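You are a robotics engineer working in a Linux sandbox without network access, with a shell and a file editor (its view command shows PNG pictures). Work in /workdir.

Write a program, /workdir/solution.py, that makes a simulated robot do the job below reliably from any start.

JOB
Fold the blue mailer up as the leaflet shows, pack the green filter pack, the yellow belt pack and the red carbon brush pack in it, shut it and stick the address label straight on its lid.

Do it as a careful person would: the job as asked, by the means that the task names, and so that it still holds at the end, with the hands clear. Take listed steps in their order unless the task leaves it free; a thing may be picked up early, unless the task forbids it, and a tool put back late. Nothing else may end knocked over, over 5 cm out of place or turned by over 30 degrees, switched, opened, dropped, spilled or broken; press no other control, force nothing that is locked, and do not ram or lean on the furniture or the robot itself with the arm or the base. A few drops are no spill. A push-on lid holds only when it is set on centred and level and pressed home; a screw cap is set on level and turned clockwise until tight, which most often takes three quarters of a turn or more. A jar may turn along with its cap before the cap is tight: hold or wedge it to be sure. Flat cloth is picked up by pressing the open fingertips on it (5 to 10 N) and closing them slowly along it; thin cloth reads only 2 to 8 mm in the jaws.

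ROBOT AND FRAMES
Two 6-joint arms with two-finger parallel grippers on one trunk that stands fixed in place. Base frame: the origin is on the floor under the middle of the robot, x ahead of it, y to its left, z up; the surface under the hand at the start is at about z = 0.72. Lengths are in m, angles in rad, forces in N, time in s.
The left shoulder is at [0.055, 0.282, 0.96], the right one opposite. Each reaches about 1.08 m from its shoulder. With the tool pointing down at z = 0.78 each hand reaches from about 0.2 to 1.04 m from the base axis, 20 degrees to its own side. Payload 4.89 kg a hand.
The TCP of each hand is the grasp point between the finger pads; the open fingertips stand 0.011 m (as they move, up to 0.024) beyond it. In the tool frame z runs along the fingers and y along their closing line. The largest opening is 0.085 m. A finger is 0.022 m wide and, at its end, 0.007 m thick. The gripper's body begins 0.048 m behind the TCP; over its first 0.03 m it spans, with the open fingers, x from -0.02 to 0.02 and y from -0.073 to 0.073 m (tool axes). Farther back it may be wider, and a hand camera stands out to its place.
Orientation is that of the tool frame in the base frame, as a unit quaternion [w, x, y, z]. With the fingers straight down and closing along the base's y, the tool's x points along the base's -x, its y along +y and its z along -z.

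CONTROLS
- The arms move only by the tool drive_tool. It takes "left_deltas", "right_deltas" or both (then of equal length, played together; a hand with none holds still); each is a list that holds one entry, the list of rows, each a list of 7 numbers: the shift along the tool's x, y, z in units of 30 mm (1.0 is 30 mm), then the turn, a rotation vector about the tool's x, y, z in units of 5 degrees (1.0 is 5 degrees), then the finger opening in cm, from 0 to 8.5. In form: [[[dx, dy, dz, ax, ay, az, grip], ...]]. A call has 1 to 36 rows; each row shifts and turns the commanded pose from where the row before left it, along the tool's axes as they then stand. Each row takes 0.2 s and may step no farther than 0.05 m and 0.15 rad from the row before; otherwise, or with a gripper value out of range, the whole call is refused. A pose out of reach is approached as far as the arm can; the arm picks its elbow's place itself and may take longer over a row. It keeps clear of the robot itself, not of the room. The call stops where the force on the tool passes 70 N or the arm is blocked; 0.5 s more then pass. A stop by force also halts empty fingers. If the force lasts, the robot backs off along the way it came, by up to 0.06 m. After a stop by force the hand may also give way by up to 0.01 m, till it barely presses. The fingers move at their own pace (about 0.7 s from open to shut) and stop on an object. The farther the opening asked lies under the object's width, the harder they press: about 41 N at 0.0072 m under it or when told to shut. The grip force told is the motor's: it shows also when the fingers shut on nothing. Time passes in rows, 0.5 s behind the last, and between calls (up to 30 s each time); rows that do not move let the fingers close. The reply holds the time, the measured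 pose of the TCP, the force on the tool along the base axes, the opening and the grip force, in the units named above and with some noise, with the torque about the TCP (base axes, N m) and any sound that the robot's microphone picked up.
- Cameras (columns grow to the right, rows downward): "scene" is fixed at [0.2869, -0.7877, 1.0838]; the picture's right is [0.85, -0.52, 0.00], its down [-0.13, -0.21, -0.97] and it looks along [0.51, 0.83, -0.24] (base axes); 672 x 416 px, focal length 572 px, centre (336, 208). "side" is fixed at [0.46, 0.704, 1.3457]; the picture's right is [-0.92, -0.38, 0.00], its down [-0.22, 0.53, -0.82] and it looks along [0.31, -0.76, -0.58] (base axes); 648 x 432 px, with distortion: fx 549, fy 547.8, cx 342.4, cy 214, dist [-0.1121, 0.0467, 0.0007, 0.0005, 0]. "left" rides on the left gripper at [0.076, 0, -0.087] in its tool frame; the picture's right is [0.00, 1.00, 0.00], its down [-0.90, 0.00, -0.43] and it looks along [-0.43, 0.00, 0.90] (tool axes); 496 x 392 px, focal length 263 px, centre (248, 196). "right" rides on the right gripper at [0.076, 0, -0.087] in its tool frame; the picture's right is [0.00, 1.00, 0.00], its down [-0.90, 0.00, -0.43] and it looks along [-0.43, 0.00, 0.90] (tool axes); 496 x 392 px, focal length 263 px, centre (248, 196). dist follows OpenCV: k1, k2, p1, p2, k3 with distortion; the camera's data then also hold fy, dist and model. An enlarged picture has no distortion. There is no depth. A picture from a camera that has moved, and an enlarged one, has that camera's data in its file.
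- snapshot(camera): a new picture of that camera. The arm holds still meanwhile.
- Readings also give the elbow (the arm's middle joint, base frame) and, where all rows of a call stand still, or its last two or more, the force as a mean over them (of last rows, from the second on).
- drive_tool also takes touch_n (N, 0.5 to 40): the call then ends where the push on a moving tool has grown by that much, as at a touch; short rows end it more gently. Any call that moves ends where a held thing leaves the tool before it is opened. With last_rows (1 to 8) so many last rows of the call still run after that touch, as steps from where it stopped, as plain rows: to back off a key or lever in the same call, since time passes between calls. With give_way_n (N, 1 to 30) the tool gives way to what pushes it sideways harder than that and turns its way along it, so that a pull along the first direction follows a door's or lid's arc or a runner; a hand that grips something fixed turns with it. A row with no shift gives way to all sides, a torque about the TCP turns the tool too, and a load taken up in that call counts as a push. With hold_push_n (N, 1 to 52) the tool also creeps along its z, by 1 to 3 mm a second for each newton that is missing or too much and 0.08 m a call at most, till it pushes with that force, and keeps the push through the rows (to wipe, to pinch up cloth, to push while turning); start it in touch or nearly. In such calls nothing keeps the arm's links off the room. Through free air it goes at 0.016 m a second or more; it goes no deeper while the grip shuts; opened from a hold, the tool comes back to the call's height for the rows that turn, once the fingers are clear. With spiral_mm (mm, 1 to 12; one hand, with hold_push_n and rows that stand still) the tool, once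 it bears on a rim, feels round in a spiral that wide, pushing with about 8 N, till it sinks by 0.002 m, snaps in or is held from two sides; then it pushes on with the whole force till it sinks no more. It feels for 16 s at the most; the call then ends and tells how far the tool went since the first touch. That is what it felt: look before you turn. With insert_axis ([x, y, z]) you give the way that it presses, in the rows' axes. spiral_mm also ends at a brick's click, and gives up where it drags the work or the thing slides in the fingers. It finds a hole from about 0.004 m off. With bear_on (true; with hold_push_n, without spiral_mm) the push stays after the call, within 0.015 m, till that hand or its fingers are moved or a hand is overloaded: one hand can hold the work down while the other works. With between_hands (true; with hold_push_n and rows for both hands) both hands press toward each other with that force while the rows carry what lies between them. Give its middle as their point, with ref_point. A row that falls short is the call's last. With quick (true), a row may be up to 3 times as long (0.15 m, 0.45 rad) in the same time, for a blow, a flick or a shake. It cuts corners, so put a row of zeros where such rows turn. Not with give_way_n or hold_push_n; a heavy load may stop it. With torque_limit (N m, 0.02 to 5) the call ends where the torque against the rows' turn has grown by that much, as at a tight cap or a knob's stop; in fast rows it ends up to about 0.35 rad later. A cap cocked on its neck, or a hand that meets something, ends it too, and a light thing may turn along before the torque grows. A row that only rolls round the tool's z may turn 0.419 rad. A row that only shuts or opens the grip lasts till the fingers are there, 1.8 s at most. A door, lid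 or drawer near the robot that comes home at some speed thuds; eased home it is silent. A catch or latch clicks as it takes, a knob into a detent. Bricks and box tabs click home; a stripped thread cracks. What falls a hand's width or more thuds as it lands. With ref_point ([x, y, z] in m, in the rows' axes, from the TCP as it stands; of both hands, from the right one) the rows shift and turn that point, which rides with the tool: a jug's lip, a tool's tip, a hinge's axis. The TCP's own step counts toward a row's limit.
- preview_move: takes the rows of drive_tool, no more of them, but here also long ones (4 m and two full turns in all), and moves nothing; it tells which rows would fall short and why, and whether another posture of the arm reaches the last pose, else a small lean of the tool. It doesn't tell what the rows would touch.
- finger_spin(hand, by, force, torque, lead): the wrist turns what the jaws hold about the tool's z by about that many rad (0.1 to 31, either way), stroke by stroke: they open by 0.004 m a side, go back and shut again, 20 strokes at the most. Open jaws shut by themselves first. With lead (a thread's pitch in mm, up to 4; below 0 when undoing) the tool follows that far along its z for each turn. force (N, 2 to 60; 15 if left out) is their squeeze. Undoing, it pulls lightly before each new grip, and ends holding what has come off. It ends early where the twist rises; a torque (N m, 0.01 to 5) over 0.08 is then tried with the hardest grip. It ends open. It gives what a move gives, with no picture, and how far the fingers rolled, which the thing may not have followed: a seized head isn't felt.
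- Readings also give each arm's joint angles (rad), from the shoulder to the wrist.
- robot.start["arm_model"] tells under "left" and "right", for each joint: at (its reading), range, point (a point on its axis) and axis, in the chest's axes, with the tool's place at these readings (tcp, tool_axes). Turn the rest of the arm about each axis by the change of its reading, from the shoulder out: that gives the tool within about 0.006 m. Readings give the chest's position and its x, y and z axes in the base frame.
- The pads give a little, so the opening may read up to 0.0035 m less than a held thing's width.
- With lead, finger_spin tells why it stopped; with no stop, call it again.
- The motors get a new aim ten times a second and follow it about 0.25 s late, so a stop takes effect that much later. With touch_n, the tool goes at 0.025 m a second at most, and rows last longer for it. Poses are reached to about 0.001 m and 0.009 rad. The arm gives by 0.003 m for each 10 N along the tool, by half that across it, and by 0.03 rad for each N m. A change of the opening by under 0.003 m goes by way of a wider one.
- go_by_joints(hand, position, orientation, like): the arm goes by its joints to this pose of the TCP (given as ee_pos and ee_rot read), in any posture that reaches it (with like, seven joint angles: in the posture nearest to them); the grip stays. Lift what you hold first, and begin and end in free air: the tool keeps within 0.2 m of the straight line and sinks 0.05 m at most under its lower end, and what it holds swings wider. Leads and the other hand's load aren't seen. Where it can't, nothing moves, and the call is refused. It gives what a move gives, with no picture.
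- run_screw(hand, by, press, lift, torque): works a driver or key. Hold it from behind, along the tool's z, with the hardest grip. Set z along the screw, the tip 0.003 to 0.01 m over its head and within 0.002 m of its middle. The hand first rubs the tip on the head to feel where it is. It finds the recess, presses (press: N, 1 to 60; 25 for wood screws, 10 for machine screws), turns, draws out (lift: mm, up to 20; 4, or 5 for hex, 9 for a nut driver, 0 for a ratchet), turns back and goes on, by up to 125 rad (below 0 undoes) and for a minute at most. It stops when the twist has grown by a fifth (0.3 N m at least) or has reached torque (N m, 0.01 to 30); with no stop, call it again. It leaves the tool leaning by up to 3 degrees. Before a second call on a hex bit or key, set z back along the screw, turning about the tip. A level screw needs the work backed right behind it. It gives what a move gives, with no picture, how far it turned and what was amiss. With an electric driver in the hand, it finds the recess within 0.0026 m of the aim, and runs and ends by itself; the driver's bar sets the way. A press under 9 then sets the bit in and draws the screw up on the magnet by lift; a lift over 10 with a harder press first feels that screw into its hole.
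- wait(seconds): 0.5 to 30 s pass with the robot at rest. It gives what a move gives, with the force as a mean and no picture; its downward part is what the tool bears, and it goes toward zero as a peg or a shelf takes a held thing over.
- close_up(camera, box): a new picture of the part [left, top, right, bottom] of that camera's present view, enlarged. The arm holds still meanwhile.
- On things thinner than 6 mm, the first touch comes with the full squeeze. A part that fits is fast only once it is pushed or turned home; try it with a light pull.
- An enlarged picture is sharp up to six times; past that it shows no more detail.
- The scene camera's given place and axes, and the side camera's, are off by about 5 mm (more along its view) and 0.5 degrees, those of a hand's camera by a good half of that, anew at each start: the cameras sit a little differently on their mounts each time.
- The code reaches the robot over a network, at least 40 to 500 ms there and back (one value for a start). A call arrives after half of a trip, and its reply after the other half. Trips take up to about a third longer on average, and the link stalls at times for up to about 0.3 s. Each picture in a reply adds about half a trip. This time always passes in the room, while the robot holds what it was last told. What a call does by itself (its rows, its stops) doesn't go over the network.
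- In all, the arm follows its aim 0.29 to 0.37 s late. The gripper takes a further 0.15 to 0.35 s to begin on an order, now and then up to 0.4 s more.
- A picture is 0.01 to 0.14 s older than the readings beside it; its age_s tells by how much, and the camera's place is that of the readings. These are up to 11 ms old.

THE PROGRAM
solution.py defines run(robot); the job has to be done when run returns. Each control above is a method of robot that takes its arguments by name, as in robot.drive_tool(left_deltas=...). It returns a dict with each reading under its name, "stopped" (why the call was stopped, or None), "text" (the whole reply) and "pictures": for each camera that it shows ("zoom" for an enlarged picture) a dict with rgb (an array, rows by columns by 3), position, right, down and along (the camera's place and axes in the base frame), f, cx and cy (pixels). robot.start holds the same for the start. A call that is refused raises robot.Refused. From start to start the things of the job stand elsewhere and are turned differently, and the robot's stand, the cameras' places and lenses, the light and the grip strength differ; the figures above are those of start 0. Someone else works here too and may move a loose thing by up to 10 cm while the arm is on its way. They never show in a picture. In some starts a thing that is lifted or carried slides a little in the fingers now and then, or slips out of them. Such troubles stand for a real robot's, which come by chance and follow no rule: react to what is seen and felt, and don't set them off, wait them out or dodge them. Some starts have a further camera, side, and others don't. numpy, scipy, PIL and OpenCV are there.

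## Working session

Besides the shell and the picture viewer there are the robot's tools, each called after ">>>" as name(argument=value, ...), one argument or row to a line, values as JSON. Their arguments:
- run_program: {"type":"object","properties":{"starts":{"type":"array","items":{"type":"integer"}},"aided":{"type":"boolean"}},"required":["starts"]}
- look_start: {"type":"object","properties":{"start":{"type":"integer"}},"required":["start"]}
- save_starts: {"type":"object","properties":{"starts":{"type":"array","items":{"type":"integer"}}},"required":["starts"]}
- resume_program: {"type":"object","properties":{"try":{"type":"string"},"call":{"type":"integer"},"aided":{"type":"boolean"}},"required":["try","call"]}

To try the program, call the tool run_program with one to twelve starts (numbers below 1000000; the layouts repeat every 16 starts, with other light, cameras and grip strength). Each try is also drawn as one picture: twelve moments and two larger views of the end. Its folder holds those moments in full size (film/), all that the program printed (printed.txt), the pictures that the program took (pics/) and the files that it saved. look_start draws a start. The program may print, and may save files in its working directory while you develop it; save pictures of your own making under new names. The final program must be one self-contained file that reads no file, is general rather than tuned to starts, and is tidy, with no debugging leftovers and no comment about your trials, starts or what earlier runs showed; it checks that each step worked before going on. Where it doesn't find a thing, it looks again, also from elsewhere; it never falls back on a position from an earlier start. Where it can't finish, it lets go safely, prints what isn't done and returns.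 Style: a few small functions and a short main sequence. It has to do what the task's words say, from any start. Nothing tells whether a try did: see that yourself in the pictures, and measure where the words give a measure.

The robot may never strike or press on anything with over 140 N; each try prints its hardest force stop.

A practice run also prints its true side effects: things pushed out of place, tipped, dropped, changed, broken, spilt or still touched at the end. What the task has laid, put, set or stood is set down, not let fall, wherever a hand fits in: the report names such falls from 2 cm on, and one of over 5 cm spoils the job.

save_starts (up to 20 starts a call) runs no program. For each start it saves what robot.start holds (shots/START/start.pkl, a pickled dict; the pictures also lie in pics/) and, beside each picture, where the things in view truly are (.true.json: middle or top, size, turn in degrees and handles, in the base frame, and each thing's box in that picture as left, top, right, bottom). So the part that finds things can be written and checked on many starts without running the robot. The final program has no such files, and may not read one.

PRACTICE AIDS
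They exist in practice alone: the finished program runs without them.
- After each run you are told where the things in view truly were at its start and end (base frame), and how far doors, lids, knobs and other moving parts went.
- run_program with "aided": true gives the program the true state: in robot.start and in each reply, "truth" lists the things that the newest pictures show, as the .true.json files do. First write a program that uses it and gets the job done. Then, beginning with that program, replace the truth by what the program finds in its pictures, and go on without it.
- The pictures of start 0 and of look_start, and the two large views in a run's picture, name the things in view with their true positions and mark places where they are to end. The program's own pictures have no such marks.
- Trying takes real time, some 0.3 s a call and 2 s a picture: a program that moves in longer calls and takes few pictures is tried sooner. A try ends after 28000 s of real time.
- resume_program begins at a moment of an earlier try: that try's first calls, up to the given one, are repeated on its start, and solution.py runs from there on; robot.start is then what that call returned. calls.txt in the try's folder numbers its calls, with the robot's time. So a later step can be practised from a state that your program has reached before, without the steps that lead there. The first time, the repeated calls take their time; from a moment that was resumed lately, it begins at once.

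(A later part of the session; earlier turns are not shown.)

>>> run_program(
  starts=[230,231,232,233,234,235,236,237,238,239,240,241],
)

```text
start 230: the program ran to its end; ended at 1079 s after 388 calls; force stops 0; side effects: none; picture: runs/107_start230/film.png
truly, at the start (base frame, m): blue mailer middle [0.751, 0.047, 0.721], turned -128.0 degrees; green filter pack middle [0.637, 0.298, 0.729], turned 144.0 degrees; blue mailer inside top [0.754, 0.045, 0.723], turned -128.0 degrees; yellow belt pack middle [0.864, 0.362, 0.728], turned -3.0 degrees; red carbon brush pack middle [0.935, 0.282, 0.729], turned 52.0 degrees; address label middle [0.854, -0.286, 0.795], turned -69.0 degrees; blue mailer left front ear middle [0.758, 0.192, 0.721], turned to -0.0 degrees (shut 90.0, open 0.0); blue mailer right inner wall middle [0.628, -0.11, 0.721], turned to 0.0 degrees (shut 90.0, open 0.0); blue mailer front wall middle [0.684, 0.099, 0.721], turned to 0.0 degrees (shut 90.0, open 0.0); blue mailer right wall top middle [0.649, -0.083, 0.721], turned to 0.0 degrees (shut 90.0, open 0.0); blue mailer left wall top middle [0.853, 0.177, 0.721], turned to 0.0 degrees (shut 90.0, open 0.0); blue mailer left inner wall middle [0.874, 0.204, 0.721], turned to 0.0 degrees (shut 90.0, open 0.0); blue mailer left outer wall middle [0.831, 0.15, 0.721], turned to -0.0 degrees (shut 90.0, open 0.0); blue mailer right outer wall middle [0.671, -0.055, 0.721], turned to -0.0 degrees (shut 90.0, open 0.0); blue mailer right front ear middle [0.612, 0.005, 0.721], turned to -0.0 degrees (shut 90.0, open 0.0); blue mailer right back ear middle [0.744, -0.098, 0.721], turned to 0.0 degrees (shut 90.0, open 0.0)
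truly, at the end (base frame, m): blue mailer middle [0.665, -0.005, 0.721], turned -92.0 degrees; green filter pack middle [0.666, -0.058, 0.732], turned 177.0 degrees; blue mailer inside top [0.669, -0.005, 0.723], turned -92.0 degrees; yellow belt pack middle [0.669, 0.05, 0.731], turned -2.0 degrees; red carbon brush pack middle [0.666, 0.0, 0.732], turned -2.0 degrees; address label middle [0.668, -0.017, 0.785], turned -91.0 degrees; blue mailer right wall top middle [0.661, -0.1, 0.785], turned to 89.8 degrees (shut 90.0, open 0.0); blue mailer left wall top middle [0.668, 0.09, 0.784], turned to 93.8 degrees (shut 90.0, open 0.0); blue mailer right lid wing middle [0.663, -0.093, 0.76], turned to 89.1 degrees (shut 90.0, open 0.0); blue mailer right front ear middle [0.631, -0.099, 0.752], turned to 89.5 degrees (shut 90.0, open 0.0); blue mailer right outer wall middle [0.661, -0.104, 0.753], turned to 89.6 degrees (shut 90.0, open 0.0); blue mailer right inner wall middle [0.662, -0.097, 0.754], turned to 89.6 degrees (shut 90.0, open 0.0); blue mailer left lid wing middle [0.668, 0.081, 0.76], turned to 90.9 degrees (shut 90.0, open 0.0); blue mailer left front ear middle [0.637, 0.091, 0.752], turned to 89.5 degrees (shut 90.0, open 0.0); blue mailer left outer wall middle [0.668, 0.093, 0.753], turned to 89.6 degrees (shut 90.0, open 0.0); blue mailer left inner wall middle [0.668, 0.086, 0.753], turned to 85.5 degrees (shut 90.0, open 0.0)
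truly, parts that move: blue mailer left front ear turns from 90 (shut) to 0 (open) degrees: -0 at the start, -40.4 to 162.9 on the way, 89.5 at the end; blue mailer right inner wall turns from 90 (shut) to 0 (open) degrees: 0 at the start, 0 to 109.1 on the way, 89.6 at the end; blue mailer front wall turns from 90 (shut) to 0 (open) degrees: 0 at the start, 0 to 150.1 on the way, 89.1 at the end; blue mailer right wall top turns from 90 (shut) to 0 (open) degrees: 0 at the start, -0.3 to 91.3 on the way, 89.8 at the end; blue mailer left wall top turns from 90 (shut) to 0 (open) degrees: 0 at the start, 0 to 94.8 on the way, 93.8 at the end; blue mailer left inner wall turns from 90 (shut) to 0 (open) degrees: 0 at the start, 0 to 106.5 on the way, 85.5 at the end; blue mailer left outer wall turns from 90 (shut) to 0 (open) degrees: -0 at the start, -0 to 90.4 on the way, 89.6 at the end; blue mailer right outer wall turns from 90 (shut) to 0 (open) degrees: -0 at the start, -0.1 to 90.5 on the way, 89.6 at the end
The mailer is folded, packed, shut and labelled.

start 231: the program ran to its end; ended at 861 s after 364 calls; force stops 0; side effects: none; picture: runs/107_start231/film.png
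truly, at the start (base frame, m): blue mailer middle [0.695, 0.059, 0.721], turned -80.0 degrees; green filter pack middle [0.721, 0.403, 0.729], turned 17.0 degrees; blue mailer inside top [0.699, 0.06, 0.723], turned -80.0 degrees; yellow belt pack middle [0.847, 0.412, 0.728], turned 10.0 degrees; red carbon brush pack middle [0.782, 0.307, 0.729], turned 155.0 degrees; address label middle [0.69, -0.246, 0.795], turned -77.0 degrees; blue mailer right front ear middle [0.633, -0.072, 0.721], turned to -0.0 degrees (shut 90.0, open 0.0); blue mailer right outer wall middle [0.717, -0.069, 0.721], turned to -0.0 degrees (shut 90.0, open 0.0); blue mailer right wall top middle [0.723, -0.103, 0.721], turned to 0.0 degrees (shut 90.0, open 0.0); blue mailer right inner wall middle [0.729, -0.137, 0.721], turned to 0.0 degrees (shut 90.0, open 0.0); blue mailer front wall middle [0.612, 0.045, 0.721], turned to 0.0 degrees (shut 90.0, open 0.0); label feeder middle [0.737, -0.235, 0.757], turned -77.0 degrees; blue mailer right back ear middle [0.798, -0.043, 0.721], turned to 0.0 degrees (shut 90.0, open 0.0); blue mailer back wall middle [0.779, 0.074, 0.721], turned to -0.0 degrees (shut 90.0, open 0.0); blue mailer left front ear middle [0.593, 0.162, 0.721], turned to -0.0 degrees (shut 90.0, open 0.0); blue mailer right lid wing middle [0.88, -0.021, 0.721], turned to 0.0 degrees (shut 90.0, open 0.0)
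truly, at the end (base frame, m): blue mailer middle [0.604, 0.116, 0.721], turned -95.0 degrees; green filter pack middle [0.602, 0.065, 0.732], turned -6.0 degrees; blue mailer inside top [0.608, 0.116, 0.723], turned -95.0 degrees; yellow belt pack middle [0.608, 0.125, 0.731], turned -5.0 degrees; red carbon brush pack middle [0.61, 0.174, 0.732], turned 176.0 degrees; address label middle [0.6, 0.097, 0.784], turned -94.0 degrees; blue mailer left wall top middle [0.612, 0.211, 0.785], turned to 89.9 degrees (shut 90.0, open 0.0); blue mailer right wall top middle [0.596, 0.021, 0.785], turned to 88.6 degrees (shut 90.0, open 0.0); blue mailer left lid wing middle [0.612, 0.202, 0.759], turned to 90.9 degrees (shut 90.0, open 0.0); blue mailer left front ear middle [0.581, 0.213, 0.752], turned to 89.5 degrees (shut 90.0, open 0.0); blue mailer left outer wall middle [0.612, 0.214, 0.753], turned to 89.6 degrees (shut 90.0, open 0.0); blue mailer right lid wing middle [0.598, 0.029, 0.759], turned to 89.1 degrees (shut 90.0, open 0.0); blue mailer right front ear middle [0.566, 0.024, 0.752], turned to 89.5 degrees (shut 90.0, open 0.0); blue mailer right outer wall middle [0.596, 0.018, 0.753], turned to 89.6 degrees (shut 90.0, open 0.0); blue mailer left inner wall middle [0.611, 0.207, 0.754], turned to 89.4 degrees (shut 90.0, open 0.0); blue mailer right inner wall middle [0.596, 0.025, 0.754], turned to 90.8 degrees (shut 90.0, open 0.0)
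truly, parts that move: blue mailer right front ear turns from 90 (shut) to 0 (open) degrees: -0 at the start, -49 to 167.1 on the way, 89.5 at the end; blue mailer right outer wall turns from 90 (shut) to 0 (open) degrees: -0 at the start, -0 to 90.5 on the way, 89.6 at the end; blue mailer right wall top turns from 90 (shut) to 0 (open) degrees: 0 at the start, -0.4 to 90.4 on the way, 88.6 at the end; blue mailer right inner wall turns from 90 (shut) to 0 (open) degrees: 0 at the start, 0 to 109.2 on the way, 90.8 at the end; blue mailer front wall turns from 90 (shut) to 0 (open) degrees: 0 at the start, 0 to 152.4 on the way, 89.1 at the end; blue mailer right back ear turns from 90 (shut) to 0 (open) degrees: 0 at the start, -34 to 156.9 on the way, 89.5 at the end; blue mailer back wall turns from 90 (shut) to 0 (open) degrees: -0 at the start, -0 to 149.7 on the way, 90.9 at the end; blue mailer left front ear turns from 90 (shut) to 0 (open) degrees: -0 at the start, -49 to 159 on the way, 89.5 at the end
The mailer is folded, packed, shut and labelled.

start 232: the program ran to its end; ended at 864 s after 383 calls; force stops 0; side effects: none; picture: runs/107_start232/film.png
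truly, at the start (base frame, m): blue mailer middle [0.763, 0.055, 0.721], turned -96.0 degrees; green filter pack middle [0.76, 0.425, 0.729], turned -19.0 degrees; blue mailer inside top [0.767, 0.055, 0.723], turned -96.0 degrees; yellow belt pack middle [1.048, 0.378, 0.728], turned -108.0 degrees; red carbon brush pack middle [0.964, 0.283, 0.729], turned 45.0 degrees; address label middle [1.009, -0.247, 0.795], turned -79.0 degrees; blue mailer right front ear middle [0.668, -0.054, 0.721], turned to -0.0 degrees (shut 90.0, open 0.0); blue mailer front wall middle [0.679, 0.064, 0.721], turned to -0.0 degrees (shut 90.0, open 0.0); blue mailer right wall top middle [0.747, -0.109, 0.721], turned to 0.0 degrees (shut 90.0, open 0.0); blue mailer right outer wall middle [0.75, -0.074, 0.721], turned to -0.0 degrees (shut 90.0, open 0.0); blue mailer right inner wall middle [0.743, -0.143, 0.721], turned to 0.0 degrees (shut 90.0, open 0.0); blue mailer left front ear middle [0.692, 0.182, 0.721], turned to -0.0 degrees (shut 90.0, open 0.0); blue mailer right back ear middle [0.834, -0.071, 0.721], turned to 0.0 degrees (shut 90.0, open 0.0); blue mailer left inner wall middle [0.784, 0.253, 0.721], turned to 0.0 degrees (shut 90.0, open 0.0); blue mailer left wall top middle [0.78, 0.219, 0.721], turned to 0.0 degrees (shut 90.0, open 0.0); blue mailer left outer wall middle [0.777, 0.185, 0.721], turned to -0.0 degrees (shut 90.0, open 0.0)
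truly, at the end (base frame, m): blue mailer middle [0.763, 0.055, 0.721], turned -95.0 degrees; green filter pack middle [0.765, 0.003, 0.732], turned -5.0 degrees; blue mailer inside top [0.767, 0.054, 0.723], turned -95.0 degrees; yellow belt pack middle [0.769, 0.064, 0.731], turned 176.0 degrees; red carbon brush pack middle [0.768, 0.111, 0.732], turned -3.0 degrees; address label middle [0.761, 0.037, 0.784], turned -95.0 degrees; blue mailer left wall top middle [0.771, 0.15, 0.785], turned to 88.6 degrees (shut 90.0, open 0.0); blue mailer right wall top middle [0.755, -0.04, 0.785], turned to 86.2 degrees (shut 90.0, open 0.0); blue mailer left front ear middle [0.74, 0.152, 0.752], turned to 89.5 degrees (shut 90.0, open 0.0); blue mailer left lid wing middle [0.771, 0.141, 0.759], turned to 91.2 degrees (shut 90.0, open 0.0); blue mailer right lid wing middle [0.757, -0.032, 0.759], turned to 90.6 degrees (shut 90.0, open 0.0); blue mailer left outer wall middle [0.771, 0.153, 0.753], turned to 89.6 degrees (shut 90.0, open 0.0); blue mailer right front ear middle [0.725, -0.038, 0.752], turned to 89.5 degrees (shut 90.0, open 0.0); blue mailer right outer wall middle [0.755, -0.044, 0.753], turned to 89.6 degrees (shut 90.0, open 0.0); blue mailer left inner wall middle [0.77, 0.146, 0.754], turned to 90.8 degrees (shut 90.0, open 0.0); blue mailer right inner wall middle [0.755, -0.036, 0.754], turned to 93.1 degrees (shut 90.0, open 0.0)
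truly, parts that move: blue mailer right front ear turns from 90 (shut) to 0 (open) degrees: -0 at the start, -49.6 to 167.9 on the way, 89.5 at the end; blue mailer front wall turns from 90 (shut) to 0 (open) degrees: -0 at the start, -0 to 152.5 on the way, 89.1 at the end; blue mailer right wall top turns from 90 (shut) to 0 (open) degrees: 0 at the start, -0.4 to 87.6 on the way, 86.2 at the end; blue mailer right outer wall turns from 90 (shut) to 0 (open) degrees: -0 at the start, -0 to 90.5 on the way, 89.6 at the end; blue mailer right inner wall turns from 90 (shut) to 0 (open) degrees: 0 at the start, 0 to 109.8 on the way, 93.1 at the end; blue mailer left front ear turns from 90 (shut) to 0 (open) degrees: -0 at the start, -49.6 to 168.6 on the way, 89.5 at the end; blue mailer right back ear turns from 90 (shut) to 0 (open) degrees: 0 at the start, -33.3 to 157.6 on the way, 89.5 at the end; blue mailer left inner wall turns from 90 (shut) to 0 (open) degrees: 0 at the start, 0 to 109.1 on the way, 90.8 at the end
The mailer is folded, packed, shut and labelled.

start 233: the program ran to its end; ended at 916 s after 383 calls; force stops 0; side effects: none; picture: runs/107_start233/film.png
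truly, at the start (base frame, m): blue mailer middle [0.727, -0.053, 0.721], turned -99.0 degrees; green filter pack middle [0.745, 0.25, 0.729], turned 58.0 degrees; blue mailer inside top [0.731, -0.053, 0.723], turned -99.0 degrees; yellow belt pack middle [0.892, 0.246, 0.728], turned -66.0 degrees; red carbon brush pack middle [1.005, 0.091, 0.729], turned -131.0 degrees; address label middle [0.909, -0.394, 0.795], turned -77.0 degrees; blue mailer right inner wall middle [0.696, -0.249, 0.721], turned to 0.0 degrees (shut 90.0, open 0.0); blue mailer right wall top middle [0.701, -0.216, 0.721], turned to 0.0 degrees (shut 90.0, open 0.0); blue mailer right outer wall middle [0.707, -0.181, 0.721], turned to -0.0 degrees (shut 90.0, open 0.0); blue mailer right front ear middle [0.626, -0.156, 0.721], turned to -0.0 degrees (shut 90.0, open 0.0); blue mailer left inner wall middle [0.759, 0.144, 0.721], turned to 0.0 degrees (shut 90.0, open 0.0); blue mailer right back ear middle [0.791, -0.183, 0.721], turned to 0.0 degrees (shut 90.0, open 0.0); blue mailer left wall top middle [0.754, 0.11, 0.721], turned to 0.0 degrees (shut 90.0, open 0.0); blue mailer left front ear middle [0.664, 0.078, 0.721], turned to -0.0 degrees (shut 90.0, open 0.0); blue mailer left outer wall middle [0.748, 0.076, 0.721], turned to -0.0 degrees (shut 90.0, open 0.0); blue mailer right lid wing middle [0.876, -0.188, 0.721], turned to 0.0 degrees (shut 90.0, open 0.0)
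truly, at the end (base frame, m): blue mailer middle [0.707, -0.067, 0.721], turned -88.0 degrees; green filter pack middle [0.713, -0.119, 0.732], turned 2.0 degrees; blue mailer inside top [0.711, -0.067, 0.723], turned -88.0 degrees; yellow belt pack middle [0.708, -0.014, 0.731], turned 1.0 degrees; red carbon brush pack middle [0.709, -0.062, 0.732], turned -177.0 degrees; address label middle [0.71, -0.086, 0.784], turned -87.0 degrees; blue mailer right wall top middle [0.711, -0.162, 0.785], turned to 86.7 degrees (shut 90.0, open 0.0); blue mailer left wall top middle [0.703, 0.028, 0.785], turned to 88.9 degrees (shut 90.0, open 0.0); blue mailer right lid wing middle [0.712, -0.154, 0.759], turned to 89.1 degrees (shut 90.0, open 0.0); blue mailer right front ear middle [0.681, -0.163, 0.752], turned to 89.5 degrees (shut 90.0, open 0.0); blue mailer left lid wing middle [0.705, 0.02, 0.759], turned to 90.8 degrees (shut 90.0, open 0.0); blue mailer left front ear middle [0.673, 0.027, 0.752], turned to 89.5 degrees (shut 90.0, open 0.0); blue mailer right outer wall middle [0.711, -0.165, 0.753], turned to 89.6 degrees (shut 90.0, open 0.0); blue mailer left outer wall middle [0.703, 0.032, 0.753], turned to 89.6 degrees (shut 90.0, open 0.0); blue mailer right inner wall middle [0.711, -0.158, 0.754], turned to 92.7 degrees (shut 90.0, open 0.0); blue mailer left inner wall middle [0.703, 0.025, 0.754], turned to 90.5 degrees (shut 90.0, open 0.0)
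truly, parts that move: blue mailer right inner wall turns from 90 (shut) to 0 (open) degrees: 0 at the start, 0 to 109.3 on the way, 92.7 at the end; blue mailer right wall top turns from 90 (shut) to 0 (open) degrees: 0 at the start, -0.3 to 88.2 on the way, 86.7 at the end; blue mailer right outer wall turns from 90 (shut) to 0 (open) degrees: -0 at the start, -0 to 90.4 on the way, 89.6 at the end; blue mailer right front ear turns from 90 (shut) to 0 (open) degrees: -0 at the start, -38.1 to 162.1 on the way, 89.5 at the end; blue mailer left inner wall turns from 90 (shut) to 0 (open) degrees: 0 at the start, 0 to 108.9 on the way, 90.5 at the end; blue mailer right back ear turns from 90 (shut) to 0 (open) degrees: 0 at the start, -32.8 to 158 on the way, 89.5 at the end; blue mailer left wall top turns from 90 (shut) to 0 (open) degrees: 0 at the start, 0 to 90 on the way, 88.9 at the end; blue mailer left front ear turns from 90 (shut) to 0 (open) degrees: -0 at the start, -38.1 to 162.1 on the way, 89.5 at the end
The mailer is folded, packed, shut and labelled.

start 234: the program ran to its end; ended at 934 s after 366 calls; force stops 0; side effects: none; picture: runs/107_start234/film.png
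truly, at the start (base frame, m): blue mailer middle [0.719, 0.02, 0.721], turned -109.0 degrees; green filter pack middle [0.855, 0.32, 0.729], turned 134.0 degrees; blue mailer inside top [0.723, 0.019, 0.723], turned -109.0 degrees; yellow belt pack middle [0.98, 0.279, 0.728], turned 146.0 degrees; red carbon brush pack middle [0.911, 0.192, 0.729], turned 151.0 degrees; address label middle [1.002, -0.314, 0.795], turned -104.0 degrees; blue mailer right inner wall middle [0.654, -0.168, 0.721], turned to 0.0 degrees (shut 90.0, open 0.0); blue mailer right wall top middle [0.665, -0.135, 0.721], turned to 0.0 degrees (shut 90.0, open 0.0); blue mailer right outer wall middle [0.676, -0.102, 0.721], turned to -0.0 degrees (shut 90.0, open 0.0); blue mailer right back ear middle [0.759, -0.119, 0.721], turned to 0.0 degrees (shut 90.0, open 0.0); blue mailer right front ear middle [0.601, -0.064, 0.721], turned to -0.0 degrees (shut 90.0, open 0.0); blue mailer left front ear middle [0.68, 0.16, 0.721], turned to -0.0 degrees (shut 90.0, open 0.0); blue mailer right lid wing middle [0.842, -0.139, 0.721], turned to 0.0 degrees (shut 90.0, open 0.0); blue mailer back wall middle [0.8, -0.008, 0.721], turned to -0.0 degrees (shut 90.0, open 0.0); blue mailer front wall middle [0.639, 0.048, 0.721], turned to -0.0 degrees (shut 90.0, open 0.0); blue mailer left wall top middle [0.774, 0.176, 0.721], turned to 0.0 degrees (shut 90.0, open 0.0)
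truly, at the end (base frame, m): blue mailer middle [0.702, -0.019, 0.721], turned -92.0 degrees; green filter pack middle [0.705, -0.072, 0.732], turned 177.0 degrees; yellow belt pack middle [0.708, -0.013, 0.731], turned 178.0 degrees; red carbon brush pack middle [0.708, 0.04, 0.732], turned 179.0 degrees; address label middle [0.703, -0.038, 0.784], turned -93.0 degrees; blue mailer right wall top middle [0.698, -0.114, 0.785], turned to 85.7 degrees (shut 90.0, open 0.0); blue mailer left wall top middle [0.706, 0.076, 0.784], turned to 90.7 degrees (shut 90.0, open 0.0); blue mailer right lid wing middle [0.7, -0.106, 0.759], turned to 90.4 degrees (shut 90.0, open 0.0); blue mailer right front ear middle [0.668, -0.113, 0.752], turned to 89.5 degrees (shut 90.0, open 0.0); blue mailer left front ear middle [0.676, 0.078, 0.752], turned to 89.5 degrees (shut 90.0, open 0.0); blue mailer right outer wall middle [0.698, -0.117, 0.753], turned to 89.6 degrees (shut 90.0, open 0.0); blue mailer left lid wing middle [0.707, 0.068, 0.759], turned to 91.6 degrees (shut 90.0, open 0.0); blue mailer left outer wall middle [0.706, 0.08, 0.753], turned to 89.6 degrees (shut 90.0, open 0.0); blue mailer right inner wall middle [0.698, -0.11, 0.754], turned to 93.6 degrees (shut 90.0, open 0.0); blue mailer left inner wall middle [0.706, 0.073, 0.753], turned to 88.6 degrees (shut 90.0, open 0.0); blue mailer right back ear middle [0.728, -0.115, 0.751], turned to 89.5 degrees (shut 90.0, open 0.0)
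truly, parts that move: blue mailer right inner wall turns from 90 (shut) to 0 (open) degrees: 0 at the start, 0 to 110.6 on the way, 93.6 at the end; blue mailer right wall top turns from 90 (shut) to 0 (open) degrees: 0 at the start, -0.4 to 87.2 on the way, 85.7 at the end; blue mailer right outer wall turns from 90 (shut) to 0 (open) degrees: -0 at the start, -0.1 to 90.5 on the way, 89.6 at the end; blue mailer right back ear turns from 90 (shut) to 0 (open) degrees: 0 at the start, -33.7 to 160.5 on the way, 89.5 at the end; blue mailer right front ear turns from 90 (shut) to 0 (open) degrees: -0 at the start, -52.4 to 162.9 on the way, 89.5 at the end; blue mailer left front ear turns from 90 (shut) to 0 (open) degrees: -0 at the start, -52.4 to 164.1 on the way, 89.5 at the end; blue mailer right lid wing turns from 90 (shut) to 0 (open) degrees: 0 at the start, 0 to 162.7 on the way, 90.4 at the end; blue mailer back wall turns from 90 (shut) to 0 (open) degrees: -0 at the start, -0 to 149.7 on the way, 91.1 at the end
The mailer is folded, packed, shut and labelled.

start 235: the program ran to its end; ended at 917 s after 403 calls; force stops 0; side effects: none; picture: runs/107_start235/film.png
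truly, at the start (base frame, m): blue mailer middle [0.648, -0.106, 0.721], turned -77.0 degrees; green filter pack middle [0.462, 0.15, 0.729], turned 71.0 degrees; blue mailer inside top [0.652, -0.105, 0.723], turned -77.0 degrees; yellow belt pack middle [0.644, 0.342, 0.728], turned -124.0 degrees; red carbon brush pack middle [0.686, 0.23, 0.729], turned -66.0 degrees; address label middle [0.94, -0.314, 0.795], turned -49.0 degrees; blue mailer front wall middle [0.566, -0.126, 0.721], turned to 0.0 degrees (shut 90.0, open 0.0); blue mailer right front ear middle [0.595, -0.241, 0.721], turned to -0.0 degrees (shut 90.0, open 0.0); blue mailer right outer wall middle [0.679, -0.233, 0.721], turned to -0.0 degrees (shut 90.0, open 0.0); blue mailer left inner wall middle [0.602, 0.087, 0.721], turned to 0.0 degrees (shut 90.0, open 0.0); blue mailer right wall top middle [0.687, -0.267, 0.721], turned to 0.0 degrees (shut 90.0, open 0.0); blue mailer left front ear middle [0.539, -0.011, 0.721], turned to -0.0 degrees (shut 90.0, open 0.0); blue mailer left wall top middle [0.61, 0.054, 0.721], turned to 0.0 degrees (shut 90.0, open 0.0); blue mailer right inner wall middle [0.695, -0.3, 0.721], turned to 0.0 degrees (shut 90.0, open 0.0); blue mailer back wall middle [0.731, -0.086, 0.721], turned to -0.0 degrees (shut 90.0, open 0.0); blue mailer right back ear middle [0.757, -0.202, 0.721], turned to 0.0 degrees (shut 90.0, open 0.0)
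truly, at the end (base frame, m): blue mailer middle [0.611, -0.12, 0.721], turned -50.0 degrees; green filter pack middle [0.645, -0.157, 0.732], turned -141.0 degrees; blue mailer inside top [0.614, -0.117, 0.723], turned -50.0 degrees; yellow belt pack middle [0.578, -0.074, 0.731], turned -139.0 degrees; red carbon brush pack middle [0.612, -0.114, 0.732], turned 40.0 degrees; address label middle [0.62, -0.132, 0.784], turned -50.0 degrees; blue mailer right wall top middle [0.672, -0.192, 0.784], turned to 92.6 degrees (shut 90.0, open 0.0); blue mailer left wall top middle [0.55, -0.047, 0.784], turned to 90.5 degrees (shut 90.0, open 0.0); blue mailer right lid wing middle [0.668, -0.185, 0.759], turned to 91.3 degrees (shut 90.0, open 0.0); blue mailer right front ear middle [0.649, -0.212, 0.752], turned to 89.5 degrees (shut 90.0, open 0.0); blue mailer left lid wing middle [0.556, -0.052, 0.759], turned to 90.3 degrees (shut 90.0, open 0.0); blue mailer left front ear middle [0.527, -0.066, 0.752], turned to 89.5 degrees (shut 90.0, open 0.0); blue mailer right outer wall middle [0.674, -0.195, 0.753], turned to 89.6 degrees (shut 90.0, open 0.0); blue mailer left outer wall middle [0.548, -0.044, 0.753], turned to 89.6 degrees (shut 90.0, open 0.0); blue mailer right inner wall middle [0.67, -0.19, 0.753], turned to 86.8 degrees (shut 90.0, open 0.0); blue mailer left inner wall middle [0.552, -0.05, 0.753], turned to 88.8 degrees (shut 90.0, open 0.0)
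truly, parts that move: blue mailer front wall turns from 90 (shut) to 0 (open) degrees: 0 at the start, 0 to 149.2 on the way, 89.1 at the end; blue mailer right front ear turns from 90 (shut) to 0 (open) degrees: -0 at the start, -36.3 to 158.7 on the way, 89.5 at the end; blue mailer right outer wall turns from 90 (shut) to 0 (open) degrees: -0 at the start, -0 to 90.4 on the way, 89.6 at the end; blue mailer left inner wall turns from 90 (shut) to 0 (open) degrees: 0 at the start, 0 to 110.3 on the way, 88.8 at the end; blue mailer right wall top turns from 90 (shut) to 0 (open) degrees: 0 at the start, -0.4 to 94.9 on the way, 92.6 at the end; blue mailer left front ear turns from 90 (shut) to 0 (open) degrees: -0 at the start, -36.3 to 168.3 on the way, 89.5 at the end; blue mailer left wall top turns from 90 (shut) to 0 (open) degrees: 0 at the start, 0 to 91.6 on the way, 90.5 at the end; blue mailer right inner wall turns from 90 (shut) to 0 (open) degrees: 0 at the start, 0 to 109.7 on the way, 86.8 at the end
The mailer is folded, packed, shut and labelled.

start 236: the program ran to its end; ended at 1028 s after 389 calls; force stops 0; side effects: none; picture: runs/107_start236/film.png
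truly, at the start (base frame, m): blue mailer middle [0.576, -0.161, 0.721], turned -57.0 degrees; green filter pack middle [0.604, 0.23, 0.729], turned -31.0 degrees; blue mailer inside top [0.579, -0.158, 0.723], turned -57.0 degrees; yellow belt pack middle [0.575, 0.094, 0.728], turned 116.0 degrees; red carbon brush pack middle [0.346, 0.036, 0.729], turned 64.0 degrees; address label middle [0.873, -0.241, 0.795], turned -62.0 degrees; blue mailer left lid wing middle [0.656, 0.024, 0.721], turned to 0.0 degrees (shut 90.0, open 0.0); leaflet middle [0.87, 0.077, 0.869], turned -44.0 degrees; blue mailer right inner wall middle [0.686, -0.327, 0.721], turned to 0.0 degrees (shut 90.0, open 0.0); blue mailer right wall top middle [0.667, -0.298, 0.721], turned to 0.0 degrees (shut 90.0, open 0.0); blue mailer left back ear middle [0.581, -0.016, 0.721], turned to 0.0 degrees (shut 90.0, open 0.0); blue mailer right outer wall middle [0.648, -0.269, 0.721], turned to -0.0 degrees (shut 90.0, open 0.0); blue mailer right back ear middle [0.711, -0.214, 0.721], turned to 0.0 degrees (shut 90.0, open 0.0); blue mailer right front ear middle [0.571, -0.306, 0.721], turned to -0.0 degrees (shut 90.0, open 0.0); blue mailer left inner wall middle [0.467, 0.006, 0.721], turned to 0.0 degrees (shut 90.0, open 0.0); blue mailer left wall top middle [0.485, -0.023, 0.721], turned to 0.0 degrees (shut 90.0, open 0.0)
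truly, at the end (base frame, m): blue mailer middle [0.564, -0.209, 0.721], turned -50.0 degrees; green filter pack middle [0.568, -0.209, 0.732], turned 40.0 degrees; blue mailer inside top [0.567, -0.207, 0.723], turned -50.0 degrees; yellow belt pack middle [0.532, -0.161, 0.731], turned -141.0 degrees; red carbon brush pack middle [0.606, -0.249, 0.732], turned -139.0 degrees; address label middle [0.578, -0.223, 0.784], turned -51.0 degrees; blue mailer left wall top middle [0.503, -0.136, 0.784], turned to 92.1 degrees (shut 90.0, open 0.0); blue mailer right wall top middle [0.625, -0.283, 0.784], turned to 91.0 degrees (shut 90.0, open 0.0); blue mailer left lid wing middle [0.51, -0.142, 0.759], turned to 91.2 degrees (shut 90.0, open 0.0); blue mailer right lid wing middle [0.621, -0.275, 0.759], turned to 91.3 degrees (shut 90.0, open 0.0); blue mailer left front ear middle [0.48, -0.156, 0.752], turned to 89.5 degrees (shut 90.0, open 0.0); blue mailer right front ear middle [0.602, -0.302, 0.752], turned to 89.5 degrees (shut 90.0, open 0.0); blue mailer left outer wall middle [0.501, -0.134, 0.753], turned to 89.6 degrees (shut 90.0, open 0.0); blue mailer right outer wall middle [0.627, -0.285, 0.753], turned to 89.6 degrees (shut 90.0, open 0.0); blue mailer left inner wall middle [0.506, -0.139, 0.753], turned to 87.2 degrees (shut 90.0, open 0.0); blue mailer right inner wall middle [0.623, -0.28, 0.753], turned to 88.3 degrees (shut 90.0, open 0.0)
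truly, parts that move: blue mailer left lid wing turns from 90 (shut) to 0 (open) degrees: 0 at the start, 0 to 161.5 on the way, 91.2 at the end; blue mailer right inner wall turns from 90 (shut) to 0 (open) degrees: 0 at the start, 0 to 107.6 on the way, 88.3 at the end; blue mailer right wall top turns from 90 (shut) to 0 (open) degrees: 0 at the start, -0.3 to 92.7 on the way, 91 at the end; blue mailer left back ear turns from 90 (shut) to 0 (open) degrees: 0 at the start, -32.3 to 154 on the way, 89.5 at the end; blue mailer right outer wall turns from 90 (shut) to 0 (open) degrees: -0 at the start, -0.1 to 90.5 on the way, 89.6 at the end; blue mailer right back ear turns from 90 (shut) to 0 (open) degrees: 0 at the start, -32.4 to 158.7 on the way, 89.5 at the end; blue mailer right front ear turns from 90 (shut) to 0 (open) degrees: -0 at the start, -48 to 165 on the way, 89.5 at the end; blue mailer left inner wall turns from 90 (shut) to 0 (open) degrees: 0 at the start, 0 to 109.6 on the way, 87.2 at the end
The mailer is folded, packed, shut and labelled.

start 237: the program ran to its end; ended at 965 s after 369 calls; force stops 0; side effects: none; picture: runs/107_start237/film.png
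truly, at the start (base frame, m): blue mailer middle [0.757, -0.003, 0.721], turned -101.0 degrees; green filter pack middle [0.711, 0.273, 0.729], turned 153.0 degrees; blue mailer inside top [0.761, -0.004, 0.723], turned -101.0 degrees; yellow belt pack middle [0.933, 0.309, 0.728], turned 33.0 degrees; red carbon brush pack middle [0.749, 0.366, 0.729], turned -96.0 degrees; address label middle [0.897, -0.288, 0.795], turned -98.0 degrees; blue mailer right front ear middle [0.652, -0.103, 0.721], turned to -0.0 degrees (shut 90.0, open 0.0); blue mailer right outer wall middle [0.732, -0.131, 0.721], turned to -0.0 degrees (shut 90.0, open 0.0); blue mailer right wall top middle [0.725, -0.165, 0.721], turned to 0.0 degrees (shut 90.0, open 0.0); blue mailer right inner wall middle [0.719, -0.198, 0.721], turned to 0.0 degrees (shut 90.0, open 0.0); blue mailer front wall middle [0.673, 0.013, 0.721], turned to 0.0 degrees (shut 90.0, open 0.0); blue mailer right back ear middle [0.816, -0.135, 0.721], turned to 0.0 degrees (shut 90.0, open 0.0); blue mailer back wall middle [0.84, -0.019, 0.721], turned to -0.0 degrees (shut 90.0, open 0.0); blue mailer left front ear middle [0.697, 0.129, 0.721], turned to -0.0 degrees (shut 90.0, open 0.0); blue mailer right lid wing middle [0.901, -0.143, 0.721], turned to 0.0 degrees (shut 90.0, open 0.0); blue mailer left inner wall middle [0.795, 0.192, 0.721], turned to 0.0 degrees (shut 90.0, open 0.0)
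truly, at the end (base frame, m): blue mailer middle [0.715, -0.073, 0.721], turned -89.0 degrees; green filter pack middle [0.718, -0.123, 0.732], turned -177.0 degrees; blue mailer inside top [0.719, -0.072, 0.723], turned -89.0 degrees; yellow belt pack middle [0.717, -0.069, 0.731], turned 1.0 degrees; red carbon brush pack middle [0.717, -0.014, 0.732], turned -178.0 degrees; address label middle [0.712, -0.091, 0.784], turned -89.0 degrees; blue mailer left wall top middle [0.713, 0.023, 0.784], turned to 93.2 degrees (shut 90.0, open 0.0); blue mailer right wall top middle [0.716, -0.168, 0.785], turned to 85.2 degrees (shut 90.0, open 0.0); blue mailer left lid wing middle [0.714, 0.014, 0.759], turned to 91.2 degrees (shut 90.0, open 0.0); blue mailer left front ear middle [0.682, 0.022, 0.752], turned to 89.5 degrees (shut 90.0, open 0.0); blue mailer left outer wall middle [0.713, 0.026, 0.753], turned to 89.6 degrees (shut 90.0, open 0.0); blue mailer left inner wall middle [0.713, 0.019, 0.753], turned to 86.1 degrees (shut 90.0, open 0.0); blue mailer right lid wing middle [0.718, -0.16, 0.759], turned to 89.6 degrees (shut 90.0, open 0.0); blue mailer right front ear middle [0.686, -0.168, 0.752], turned to 89.5 degrees (shut 90.0, open 0.0); blue mailer right outer wall middle [0.717, -0.171, 0.753], turned to 89.6 degrees (shut 90.0, open 0.0); blue mailer right inner wall middle [0.716, -0.164, 0.754], turned to 94.1 degrees (shut 90.0, open 0.0)
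truly, parts that move: blue mailer right front ear turns from 90 (shut) to 0 (open) degrees: -0 at the start, -33.7 to 167.4 on the way, 89.5 at the end; blue mailer right outer wall turns from 90 (shut) to 0 (open) degrees: -0 at the start, -0.1 to 90.5 on the way, 89.6 at the end; blue mailer right wall top turns from 90 (shut) to 0 (open) degrees: 0 at the start, -0.4 to 86.6 on the way, 85.2 at the end; blue mailer right inner wall turns from 90 (shut) to 0 (open) degrees: 0 at the start, 0 to 109.8 on the way, 94.1 at the end; blue mailer front wall turns from 90 (shut) to 0 (open) degrees: 0 at the start, 0 to 148.5 on the way, 89.1 at the end; blue mailer right back ear turns from 90 (shut) to 0 (open) degrees: 0 at the start, -32.1 to 153.7 on the way, 89.5 at the end; blue mailer back wall turns from 90 (shut) to 0 (open) degrees: -0 at the start, -0 to 149.6 on the way, 91.1 at the end; blue mailer left front ear turns from 90 (shut) to 0 (open) degrees: -0 at the start, -33.7 to 166.9 on the way, 89.5 at the end
The mailer is folded, packed, shut and labelled.

start 238: the program ran to its end; ended at 915 s after 385 calls; force stops 0; side effects: none; picture: runs/107_start238/film.png
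truly, at the start (base frame, m): blue mailer middle [0.732, 0.098, 0.721], turned -74.0 degrees; green filter pack middle [0.871, 0.426, 0.729], turned 87.0 degrees; blue mailer inside top [0.736, 0.099, 0.723], turned -74.0 degrees; yellow belt pack middle [0.669, 0.439, 0.728], turned -99.0 degrees; red carbon brush pack middle [0.819, 0.322, 0.729], turned 169.0 degrees; address label middle [0.771, -0.206, 0.795], turned -113.0 degrees; blue mailer left inner wall middle [0.678, 0.29, 0.721], turned to 0.0 degrees (shut 90.0, open 0.0); blue mailer left wall top middle [0.688, 0.257, 0.721], turned to 0.0 degrees (shut 90.0, open 0.0); blue mailer left front ear middle [0.62, 0.19, 0.721], turned to -0.0 degrees (shut 90.0, open 0.0); blue mailer left outer wall middle [0.697, 0.224, 0.721], turned to -0.0 degrees (shut 90.0, open 0.0); blue mailer right front ear middle [0.683, -0.038, 0.721], turned to -0.0 degrees (shut 90.0, open 0.0); blue mailer front wall middle [0.65, 0.076, 0.721], turned to 0.0 degrees (shut 90.0, open 0.0); blue mailer left back ear middle [0.781, 0.235, 0.721], turned to 0.0 degrees (shut 90.0, open 0.0); blue mailer right outer wall middle [0.767, -0.027, 0.721], turned to -0.0 degrees (shut 90.0, open 0.0); blue mailer right wall top middle [0.776, -0.06, 0.721], turned to 0.0 degrees (shut 90.0, open 0.0); blue mailer right inner wall middle [0.786, -0.093, 0.721], turned to 0.0 degrees (shut 90.0, open 0.0)
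truly, at the end (base frame, m): blue mailer middle [0.655, 0.158, 0.721], turned -97.0 degrees; green filter pack middle [0.659, 0.155, 0.732], turned -7.0 degrees; blue mailer inside top [0.659, 0.158, 0.723], turned -97.0 degrees; yellow belt pack middle [0.653, 0.104, 0.731], turned 174.0 degrees; red carbon brush pack middle [0.664, 0.215, 0.732], turned 174.0 degrees; address label middle [0.652, 0.14, 0.784], turned -97.0 degrees; blue mailer right wall top middle [0.643, 0.064, 0.785], turned to 83.5 degrees (shut 90.0, open 0.0); blue mailer left wall top middle [0.667, 0.253, 0.784], turned to 93.4 degrees (shut 90.0, open 0.0); blue mailer right lid wing middle [0.646, 0.071, 0.759], turned to 89.1 degrees (shut 90.0, open 0.0); blue mailer right front ear middle [0.613, 0.068, 0.752], turned to 89.5 degrees (shut 90.0, open 0.0); blue mailer right outer wall middle [0.643, 0.06, 0.753], turned to 89.6 degrees (shut 90.0, open 0.0); blue mailer left front ear middle [0.637, 0.256, 0.752], turned to 89.5 degrees (shut 90.0, open 0.0); blue mailer left lid wing middle [0.667, 0.244, 0.759], turned to 90.4 degrees (shut 90.0, open 0.0); blue mailer right inner wall middle [0.643, 0.068, 0.754], turned to 95.8 degrees (shut 90.0, open 0.0); blue mailer left outer wall middle [0.667, 0.256, 0.753], turned to 89.6 degrees (shut 90.0, open 0.0); blue mailer left inner wall middle [0.666, 0.249, 0.753], turned to 85.9 degrees (shut 90.0, open 0.0)
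truly, parts that move: blue mailer left inner wall turns from 90 (shut) to 0 (open) degrees: 0 at the start, 0 to 110.6 on the way, 85.9 at the end; blue mailer left wall top turns from 90 (shut) to 0 (open) degrees: 0 at the start, 0 to 98.8 on the way, 93.4 at the end; blue mailer left front ear turns from 90 (shut) to 0 (open) degrees: -0 at the start, -48.3 to 166.9 on the way, 89.5 at the end; blue mailer left outer wall turns from 90 (shut) to 0 (open) degrees: -0 at the start, -0.1 to 90.4 on the way, 89.6 at the end; blue mailer right front ear turns from 90 (shut) to 0 (open) degrees: -0 at the start, -48.3 to 165.7 on the way, 89.5 at the end; blue mailer front wall turns from 90 (shut) to 0 (open) degrees: 0 at the start, 0 to 152.2 on the way, 89.1 at the end; blue mailer left back ear turns from 90 (shut) to 0 (open) degrees: 0 at the start, -34.2 to 158.8 on the way, 89.5 at the end; blue mailer right outer wall turns from 90 (shut) to 0 (open) degrees: -0 at the start, -0 to 90.5 on the way, 89.6 at the end
The mailer is folded, packed, shut and labelled.

start 239: the program ran to its end; ended at 1049 s after 410 calls; force stops 0; side effects: none; picture: runs/107_start239/film.png
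truly, at the start (base frame, m): blue mailer middle [0.713, -0.056, 0.721], turned -79.0 degrees; green filter pack middle [0.773, 0.216, 0.729], turned 50.0 degrees; blue mailer inside top [0.717, -0.055, 0.723], turned -79.0 degrees; yellow belt pack middle [0.983, 0.263, 0.728], turned -132.0 degrees; red carbon brush pack middle [1.004, 0.14, 0.729], turned -107.0 degrees; address label middle [0.859, -0.393, 0.795], turned -90.0 degrees; blue mailer right front ear middle [0.654, -0.188, 0.721], turned to -0.0 degrees (shut 90.0, open 0.0); blue mailer left inner wall middle [0.675, 0.14, 0.721], turned to 0.0 degrees (shut 90.0, open 0.0); blue mailer right wall top middle [0.745, -0.217, 0.721], turned to 0.0 degrees (shut 90.0, open 0.0); blue mailer front wall middle [0.63, -0.072, 0.721], turned to -0.0 degrees (shut 90.0, open 0.0); blue mailer right outer wall middle [0.738, -0.183, 0.721], turned to -0.0 degrees (shut 90.0, open 0.0); blue mailer left wall top middle [0.681, 0.106, 0.721], turned to 0.0 degrees (shut 90.0, open 0.0); blue mailer right inner wall middle [0.751, -0.251, 0.721], turned to 0.0 degrees (shut 90.0, open 0.0); blue mailer left front ear middle [0.608, 0.045, 0.721], turned to -0.0 degrees (shut 90.0, open 0.0); blue mailer left outer wall middle [0.688, 0.072, 0.721], turned to -0.0 degrees (shut 90.0, open 0.0); blue mailer right back ear middle [0.818, -0.156, 0.721], turned to 0.0 degrees (shut 90.0, open 0.0)
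truly, at the end (base frame, m): blue mailer middle [0.711, -0.048, 0.721], turned -86.0 degrees; green filter pack middle [0.716, -0.099, 0.732], turned 3.0 degrees; blue mailer inside top [0.715, -0.048, 0.723], turned -86.0 degrees; yellow belt pack middle [0.711, 0.007, 0.731], turned -175.0 degrees; red carbon brush pack middle [0.713, -0.044, 0.732], turned -176.0 degrees; address label middle [0.711, -0.066, 0.784], turned -86.0 degrees; blue mailer right wall top middle [0.718, -0.143, 0.785], turned to 86.6 degrees (shut 90.0, open 0.0); blue mailer left wall top middle [0.704, 0.047, 0.784], turned to 91.3 degrees (shut 90.0, open 0.0); blue mailer right lid wing middle [0.719, -0.134, 0.759], turned to 91.1 degrees (shut 90.0, open 0.0); blue mailer right front ear middle [0.688, -0.145, 0.752], turned to 89.5 degrees (shut 90.0, open 0.0); blue mailer right outer wall middle [0.718, -0.146, 0.753], turned to 89.6 degrees (shut 90.0, open 0.0); blue mailer left front ear middle [0.674, 0.045, 0.752], turned to 89.5 degrees (shut 90.0, open 0.0); blue mailer left lid wing middle [0.706, 0.038, 0.759], turned to 92.2 degrees (shut 90.0, open 0.0); blue mailer left outer wall middle [0.704, 0.05, 0.753], turned to 89.6 degrees (shut 90.0, open 0.0); blue mailer right inner wall middle [0.718, -0.139, 0.754], turned to 92.7 degrees (shut 90.0, open 0.0); blue mailer left inner wall middle [0.705, 0.043, 0.753], turned to 88.1 degrees (shut 90.0, open 0.0)
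truly, parts that move: blue mailer right front ear turns from 90 (shut) to 0 (open) degrees: -0 at the start, -55.3 to 167.3 on the way, 89.5 at the end; blue mailer left inner wall turns from 90 (shut) to 0 (open) degrees: 0 at the start, 0 to 110.2 on the way, 88.1 at the end; blue mailer right wall top turns from 90 (shut) to 0 (open) degrees: 0 at the start, -0.4 to 88 on the way, 86.6 at the end; blue mailer front wall turns from 90 (shut) to 0 (open) degrees: -0 at the start, -0 to 154.2 on the way, 89.1 at the end; blue mailer right outer wall turns from 90 (shut) to 0 (open) degrees: -0 at the start, -0 to 90.5 on the way, 89.6 at the end; blue mailer left wall top turns from 90 (shut) to 0 (open) degrees: 0 at the start, 0 to 92.8 on the way, 91.3 at the end; blue mailer right inner wall turns from 90 (shut) to 0 (open) degrees: 0 at the start, 0 to 109.3 on the way, 92.7 at the end; blue mailer left front ear turns from 90 (shut) to 0 (open) degrees: -0 at the start, -55.3 to 165.9 on the way, 89.5 at the end
The mailer is folded, packed, shut and labelled.

start 240: the program ran to its end; ended at 1014 s after 369 calls; force stops 0; side effects: none; picture: runs/107_start240/film.png
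truly, at the start (base frame, m): blue mailer middle [0.676, -0.041, 0.721], turned -92.0 degrees; green filter pack middle [0.752, 0.267, 0.729], turned -176.0 degrees; blue mailer inside top [0.68, -0.041, 0.723], turned -92.0 degrees; yellow belt pack middle [0.934, 0.267, 0.728], turned 32.0 degrees; red carbon brush pack middle [0.905, 0.148, 0.729], turned -23.0 degrees; address label middle [0.806, -0.305, 0.795], turned -128.0 degrees; blue mailer right inner wall middle [0.667, -0.239, 0.721], turned to 0.0 degrees (shut 90.0, open 0.0); blue mailer right wall top middle [0.669, -0.205, 0.721], turned to 0.0 degrees (shut 90.0, open 0.0); blue mailer right outer wall middle [0.67, -0.17, 0.721], turned to -0.0 degrees (shut 90.0, open 0.0); blue mailer right front ear middle [0.587, -0.155, 0.721], turned to -0.0 degrees (shut 90.0, open 0.0); blue mailer right back ear middle [0.754, -0.163, 0.721], turned to 0.0 degrees (shut 90.0, open 0.0); label feeder middle [0.844, -0.335, 0.757], turned -128.0 degrees; blue mailer front wall middle [0.591, -0.037, 0.721], turned to 0.0 degrees (shut 90.0, open 0.0); blue mailer left front ear middle [0.597, 0.081, 0.721], turned to -0.0 degrees (shut 90.0, open 0.0); blue mailer left inner wall middle [0.684, 0.158, 0.721], turned to 0.0 degrees (shut 90.0, open 0.0); blue mailer right lid wing middle [0.84, -0.158, 0.721], turned to 0.0 degrees (shut 90.0, open 0.0)
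truly, at the end (base frame, m): blue mailer middle [0.657, -0.017, 0.721], turned -96.0 degrees; green filter pack middle [0.653, -0.07, 0.732], turned 173.0 degrees; blue mailer inside top [0.661, -0.018, 0.723], turned -96.0 degrees; yellow belt pack middle [0.66, -0.009, 0.731], turned -6.0 degrees; red carbon brush pack middle [0.666, 0.039, 0.732], turned -6.0 degrees; address label middle [0.656, -0.036, 0.784], turned -95.0 degrees; blue mailer right wall top middle [0.647, -0.112, 0.785], turned to 89.5 degrees (shut 90.0, open 0.0); blue mailer left wall top middle [0.667, 0.078, 0.784], turned to 91.0 degrees (shut 90.0, open 0.0); blue mailer right lid wing middle [0.649, -0.104, 0.759], turned to 89.1 degrees (shut 90.0, open 0.0); blue mailer right front ear middle [0.617, -0.108, 0.752], turned to 89.5 degrees (shut 90.0, open 0.0); blue mailer right outer wall middle [0.647, -0.115, 0.753], turned to 89.6 degrees (shut 90.0, open 0.0); blue mailer left lid wing middle [0.667, 0.068, 0.759], turned to 93.0 degrees (shut 90.0, open 0.0); blue mailer left front ear middle [0.637, 0.081, 0.752], turned to 89.5 degrees (shut 90.0, open 0.0); blue mailer left outer wall middle [0.668, 0.081, 0.753], turned to 89.6 degrees (shut 90.0, open 0.0); blue mailer right inner wall middle [0.647, -0.108, 0.754], turned to 89.9 degrees (shut 90.0, open 0.0); blue mailer left inner wall middle [0.667, 0.074, 0.753], turned to 88.3 degrees (shut 90.0, open 0.0)
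truly, parts that move: blue mailer right inner wall turns from 90 (shut) to 0 (open) degrees: 0 at the start, 0 to 109.2 on the way, 89.9 at the end; blue mailer right wall top turns from 90 (shut) to 0 (open) degrees: 0 at the start, -0.4 to 90.9 on the way, 89.5 at the end; blue mailer right outer wall turns from 90 (shut) to 0 (open) degrees: -0 at the start, -0 to 90.5 on the way, 89.6 at the end; blue mailer right front ear turns from 90 (shut) to 0 (open) degrees: -0 at the start, -49.1 to 166.9 on the way, 89.5 at the end; blue mailer right back ear turns from 90 (shut) to 0 (open) degrees: 0 at the start, -33.6 to 159 on the way, 89.5 at the end; blue mailer front wall turns from 90 (shut) to 0 (open) degrees: 0 at the start, 0 to 152.4 on the way, 89.1 at the end; blue mailer left front ear turns from 90 (shut) to 0 (open) degrees: -0 at the start, -49.1 to 165.4 on the way, 89.5 at the end; blue mailer left inner wall turns from 90 (shut) to 0 (open) degrees: 0 at the start, 0 to 107.2 on the way, 88.3 at the end
The mailer is folded, packed, shut and labelled.

start 241: the program ran to its end; ended at 966 s after 382 calls; force stops 0; side effects: none; picture: runs/107_start241/film.png
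truly, at the start (base frame, m): blue mailer middle [0.741, -0.013, 0.721], turned -69.0 degrees; green filter pack middle [0.719, 0.281, 0.729], turned 59.0 degrees; blue mailer inside top [0.745, -0.012, 0.723], turned -69.0 degrees; yellow belt pack middle [0.877, 0.22, 0.728], turned 165.0 degrees; red carbon brush pack middle [0.879, 0.302, 0.729], turned 55.0 degrees; address label middle [0.92, -0.245, 0.795], turned -100.0 degrees; blue mailer front wall middle [0.662, -0.043, 0.721], turned to -0.0 degrees (shut 90.0, open 0.0); blue mailer right front ear middle [0.705, -0.154, 0.721], turned to -0.0 degrees (shut 90.0, open 0.0); blue mailer left inner wall middle [0.671, 0.173, 0.721], turned to 0.0 degrees (shut 90.0, open 0.0); blue mailer left wall top middle [0.683, 0.141, 0.721], turned to 0.0 degrees (shut 90.0, open 0.0); blue mailer left front ear middle [0.621, 0.068, 0.721], turned to -0.0 degrees (shut 90.0, open 0.0); blue mailer left back ear middle [0.778, 0.127, 0.721], turned to 0.0 degrees (shut 90.0, open 0.0); blue mailer left outer wall middle [0.696, 0.108, 0.721], turned to -0.0 degrees (shut 90.0, open 0.0); blue mailer left lid wing middle [0.86, 0.149, 0.721], turned to 0.0 degrees (shut 90.0, open 0.0); blue mailer right outer wall middle [0.787, -0.135, 0.721], turned to -0.0 degrees (shut 90.0, open 0.0); blue mailer right wall top middle [0.8, -0.168, 0.721], turned to 0.0 degrees (shut 90.0, open 0.0)
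truly, at the end (base frame, m): blue mailer middle [0.716, -0.042, 0.721], turned -87.0 degrees; green filter pack middle [0.722, -0.093, 0.732], turned 2.0 degrees; blue mailer inside top [0.72, -0.042, 0.723], turned -87.0 degrees; yellow belt pack middle [0.717, 0.014, 0.731], turned -176.0 degrees; red carbon brush pack middle [0.719, -0.038, 0.732], turned 2.0 degrees; address label middle [0.716, -0.06, 0.784], turned -87.0 degrees; blue mailer right wall top middle [0.721, -0.137, 0.785], turned to 85.5 degrees (shut 90.0, open 0.0); blue mailer left wall top middle [0.712, 0.053, 0.785], turned to 90.1 degrees (shut 90.0, open 0.0); blue mailer right lid wing middle [0.722, -0.128, 0.759], turned to 90.9 degrees (shut 90.0, open 0.0); blue mailer right front ear middle [0.691, -0.138, 0.752], turned to 89.5 degrees (shut 90.0, open 0.0); blue mailer right outer wall middle [0.721, -0.14, 0.753], turned to 89.6 degrees (shut 90.0, open 0.0); blue mailer right inner wall middle [0.721, -0.133, 0.754], turned to 93.8 degrees (shut 90.0, open 0.0); blue mailer left lid wing middle [0.713, 0.044, 0.759], turned to 92.0 degrees (shut 90.0, open 0.0); blue mailer left front ear middle [0.681, 0.052, 0.752], turned to 89.5 degrees (shut 90.0, open 0.0); blue mailer left outer wall middle [0.711, 0.057, 0.753], turned to 89.6 degrees (shut 90.0, open 0.0); blue mailer left inner wall middle [0.712, 0.05, 0.754], turned to 89.2 degrees (shut 90.0, open 0.0)
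truly, parts that move: blue mailer front wall turns from 90 (shut) to 0 (open) degrees: -0 at the start, -0 to 150.5 on the way, 89.1 at the end; blue mailer right front ear turns from 90 (shut) to 0 (open) degrees: -0 at the start, -41.7 to 162.4 on the way, 89.5 at the end; blue mailer left inner wall turns from 90 (shut) to 0 (open) degrees: 0 at the start, 0 to 110.4 on the way, 89.2 at the end; blue mailer left wall top turns from 90 (shut) to 0 (open) degrees: 0 at the start, 0 to 91.2 on the way, 90.1 at the end; blue mailer left front ear turns from 90 (shut) to 0 (open) degrees: -0 at the start, -41.7 to 163.3 on the way, 89.5 at the end; blue mailer left back ear turns from 90 (shut) to 0 (open) degrees: 0 at the start, -33.3 to 158.2 on the way, 89.5 at the end; blue mailer left outer wall turns from 90 (shut) to 0 (open) degrees: -0 at the start, -0 to 90.4 on the way, 89.6 at the end; blue mailer left lid wing turns from 90 (shut) to 0 (open) degrees: 0 at the start, 0 to 162.9 on the way, 92 at the end
The mailer is folded, packed, shut and labelled.
```

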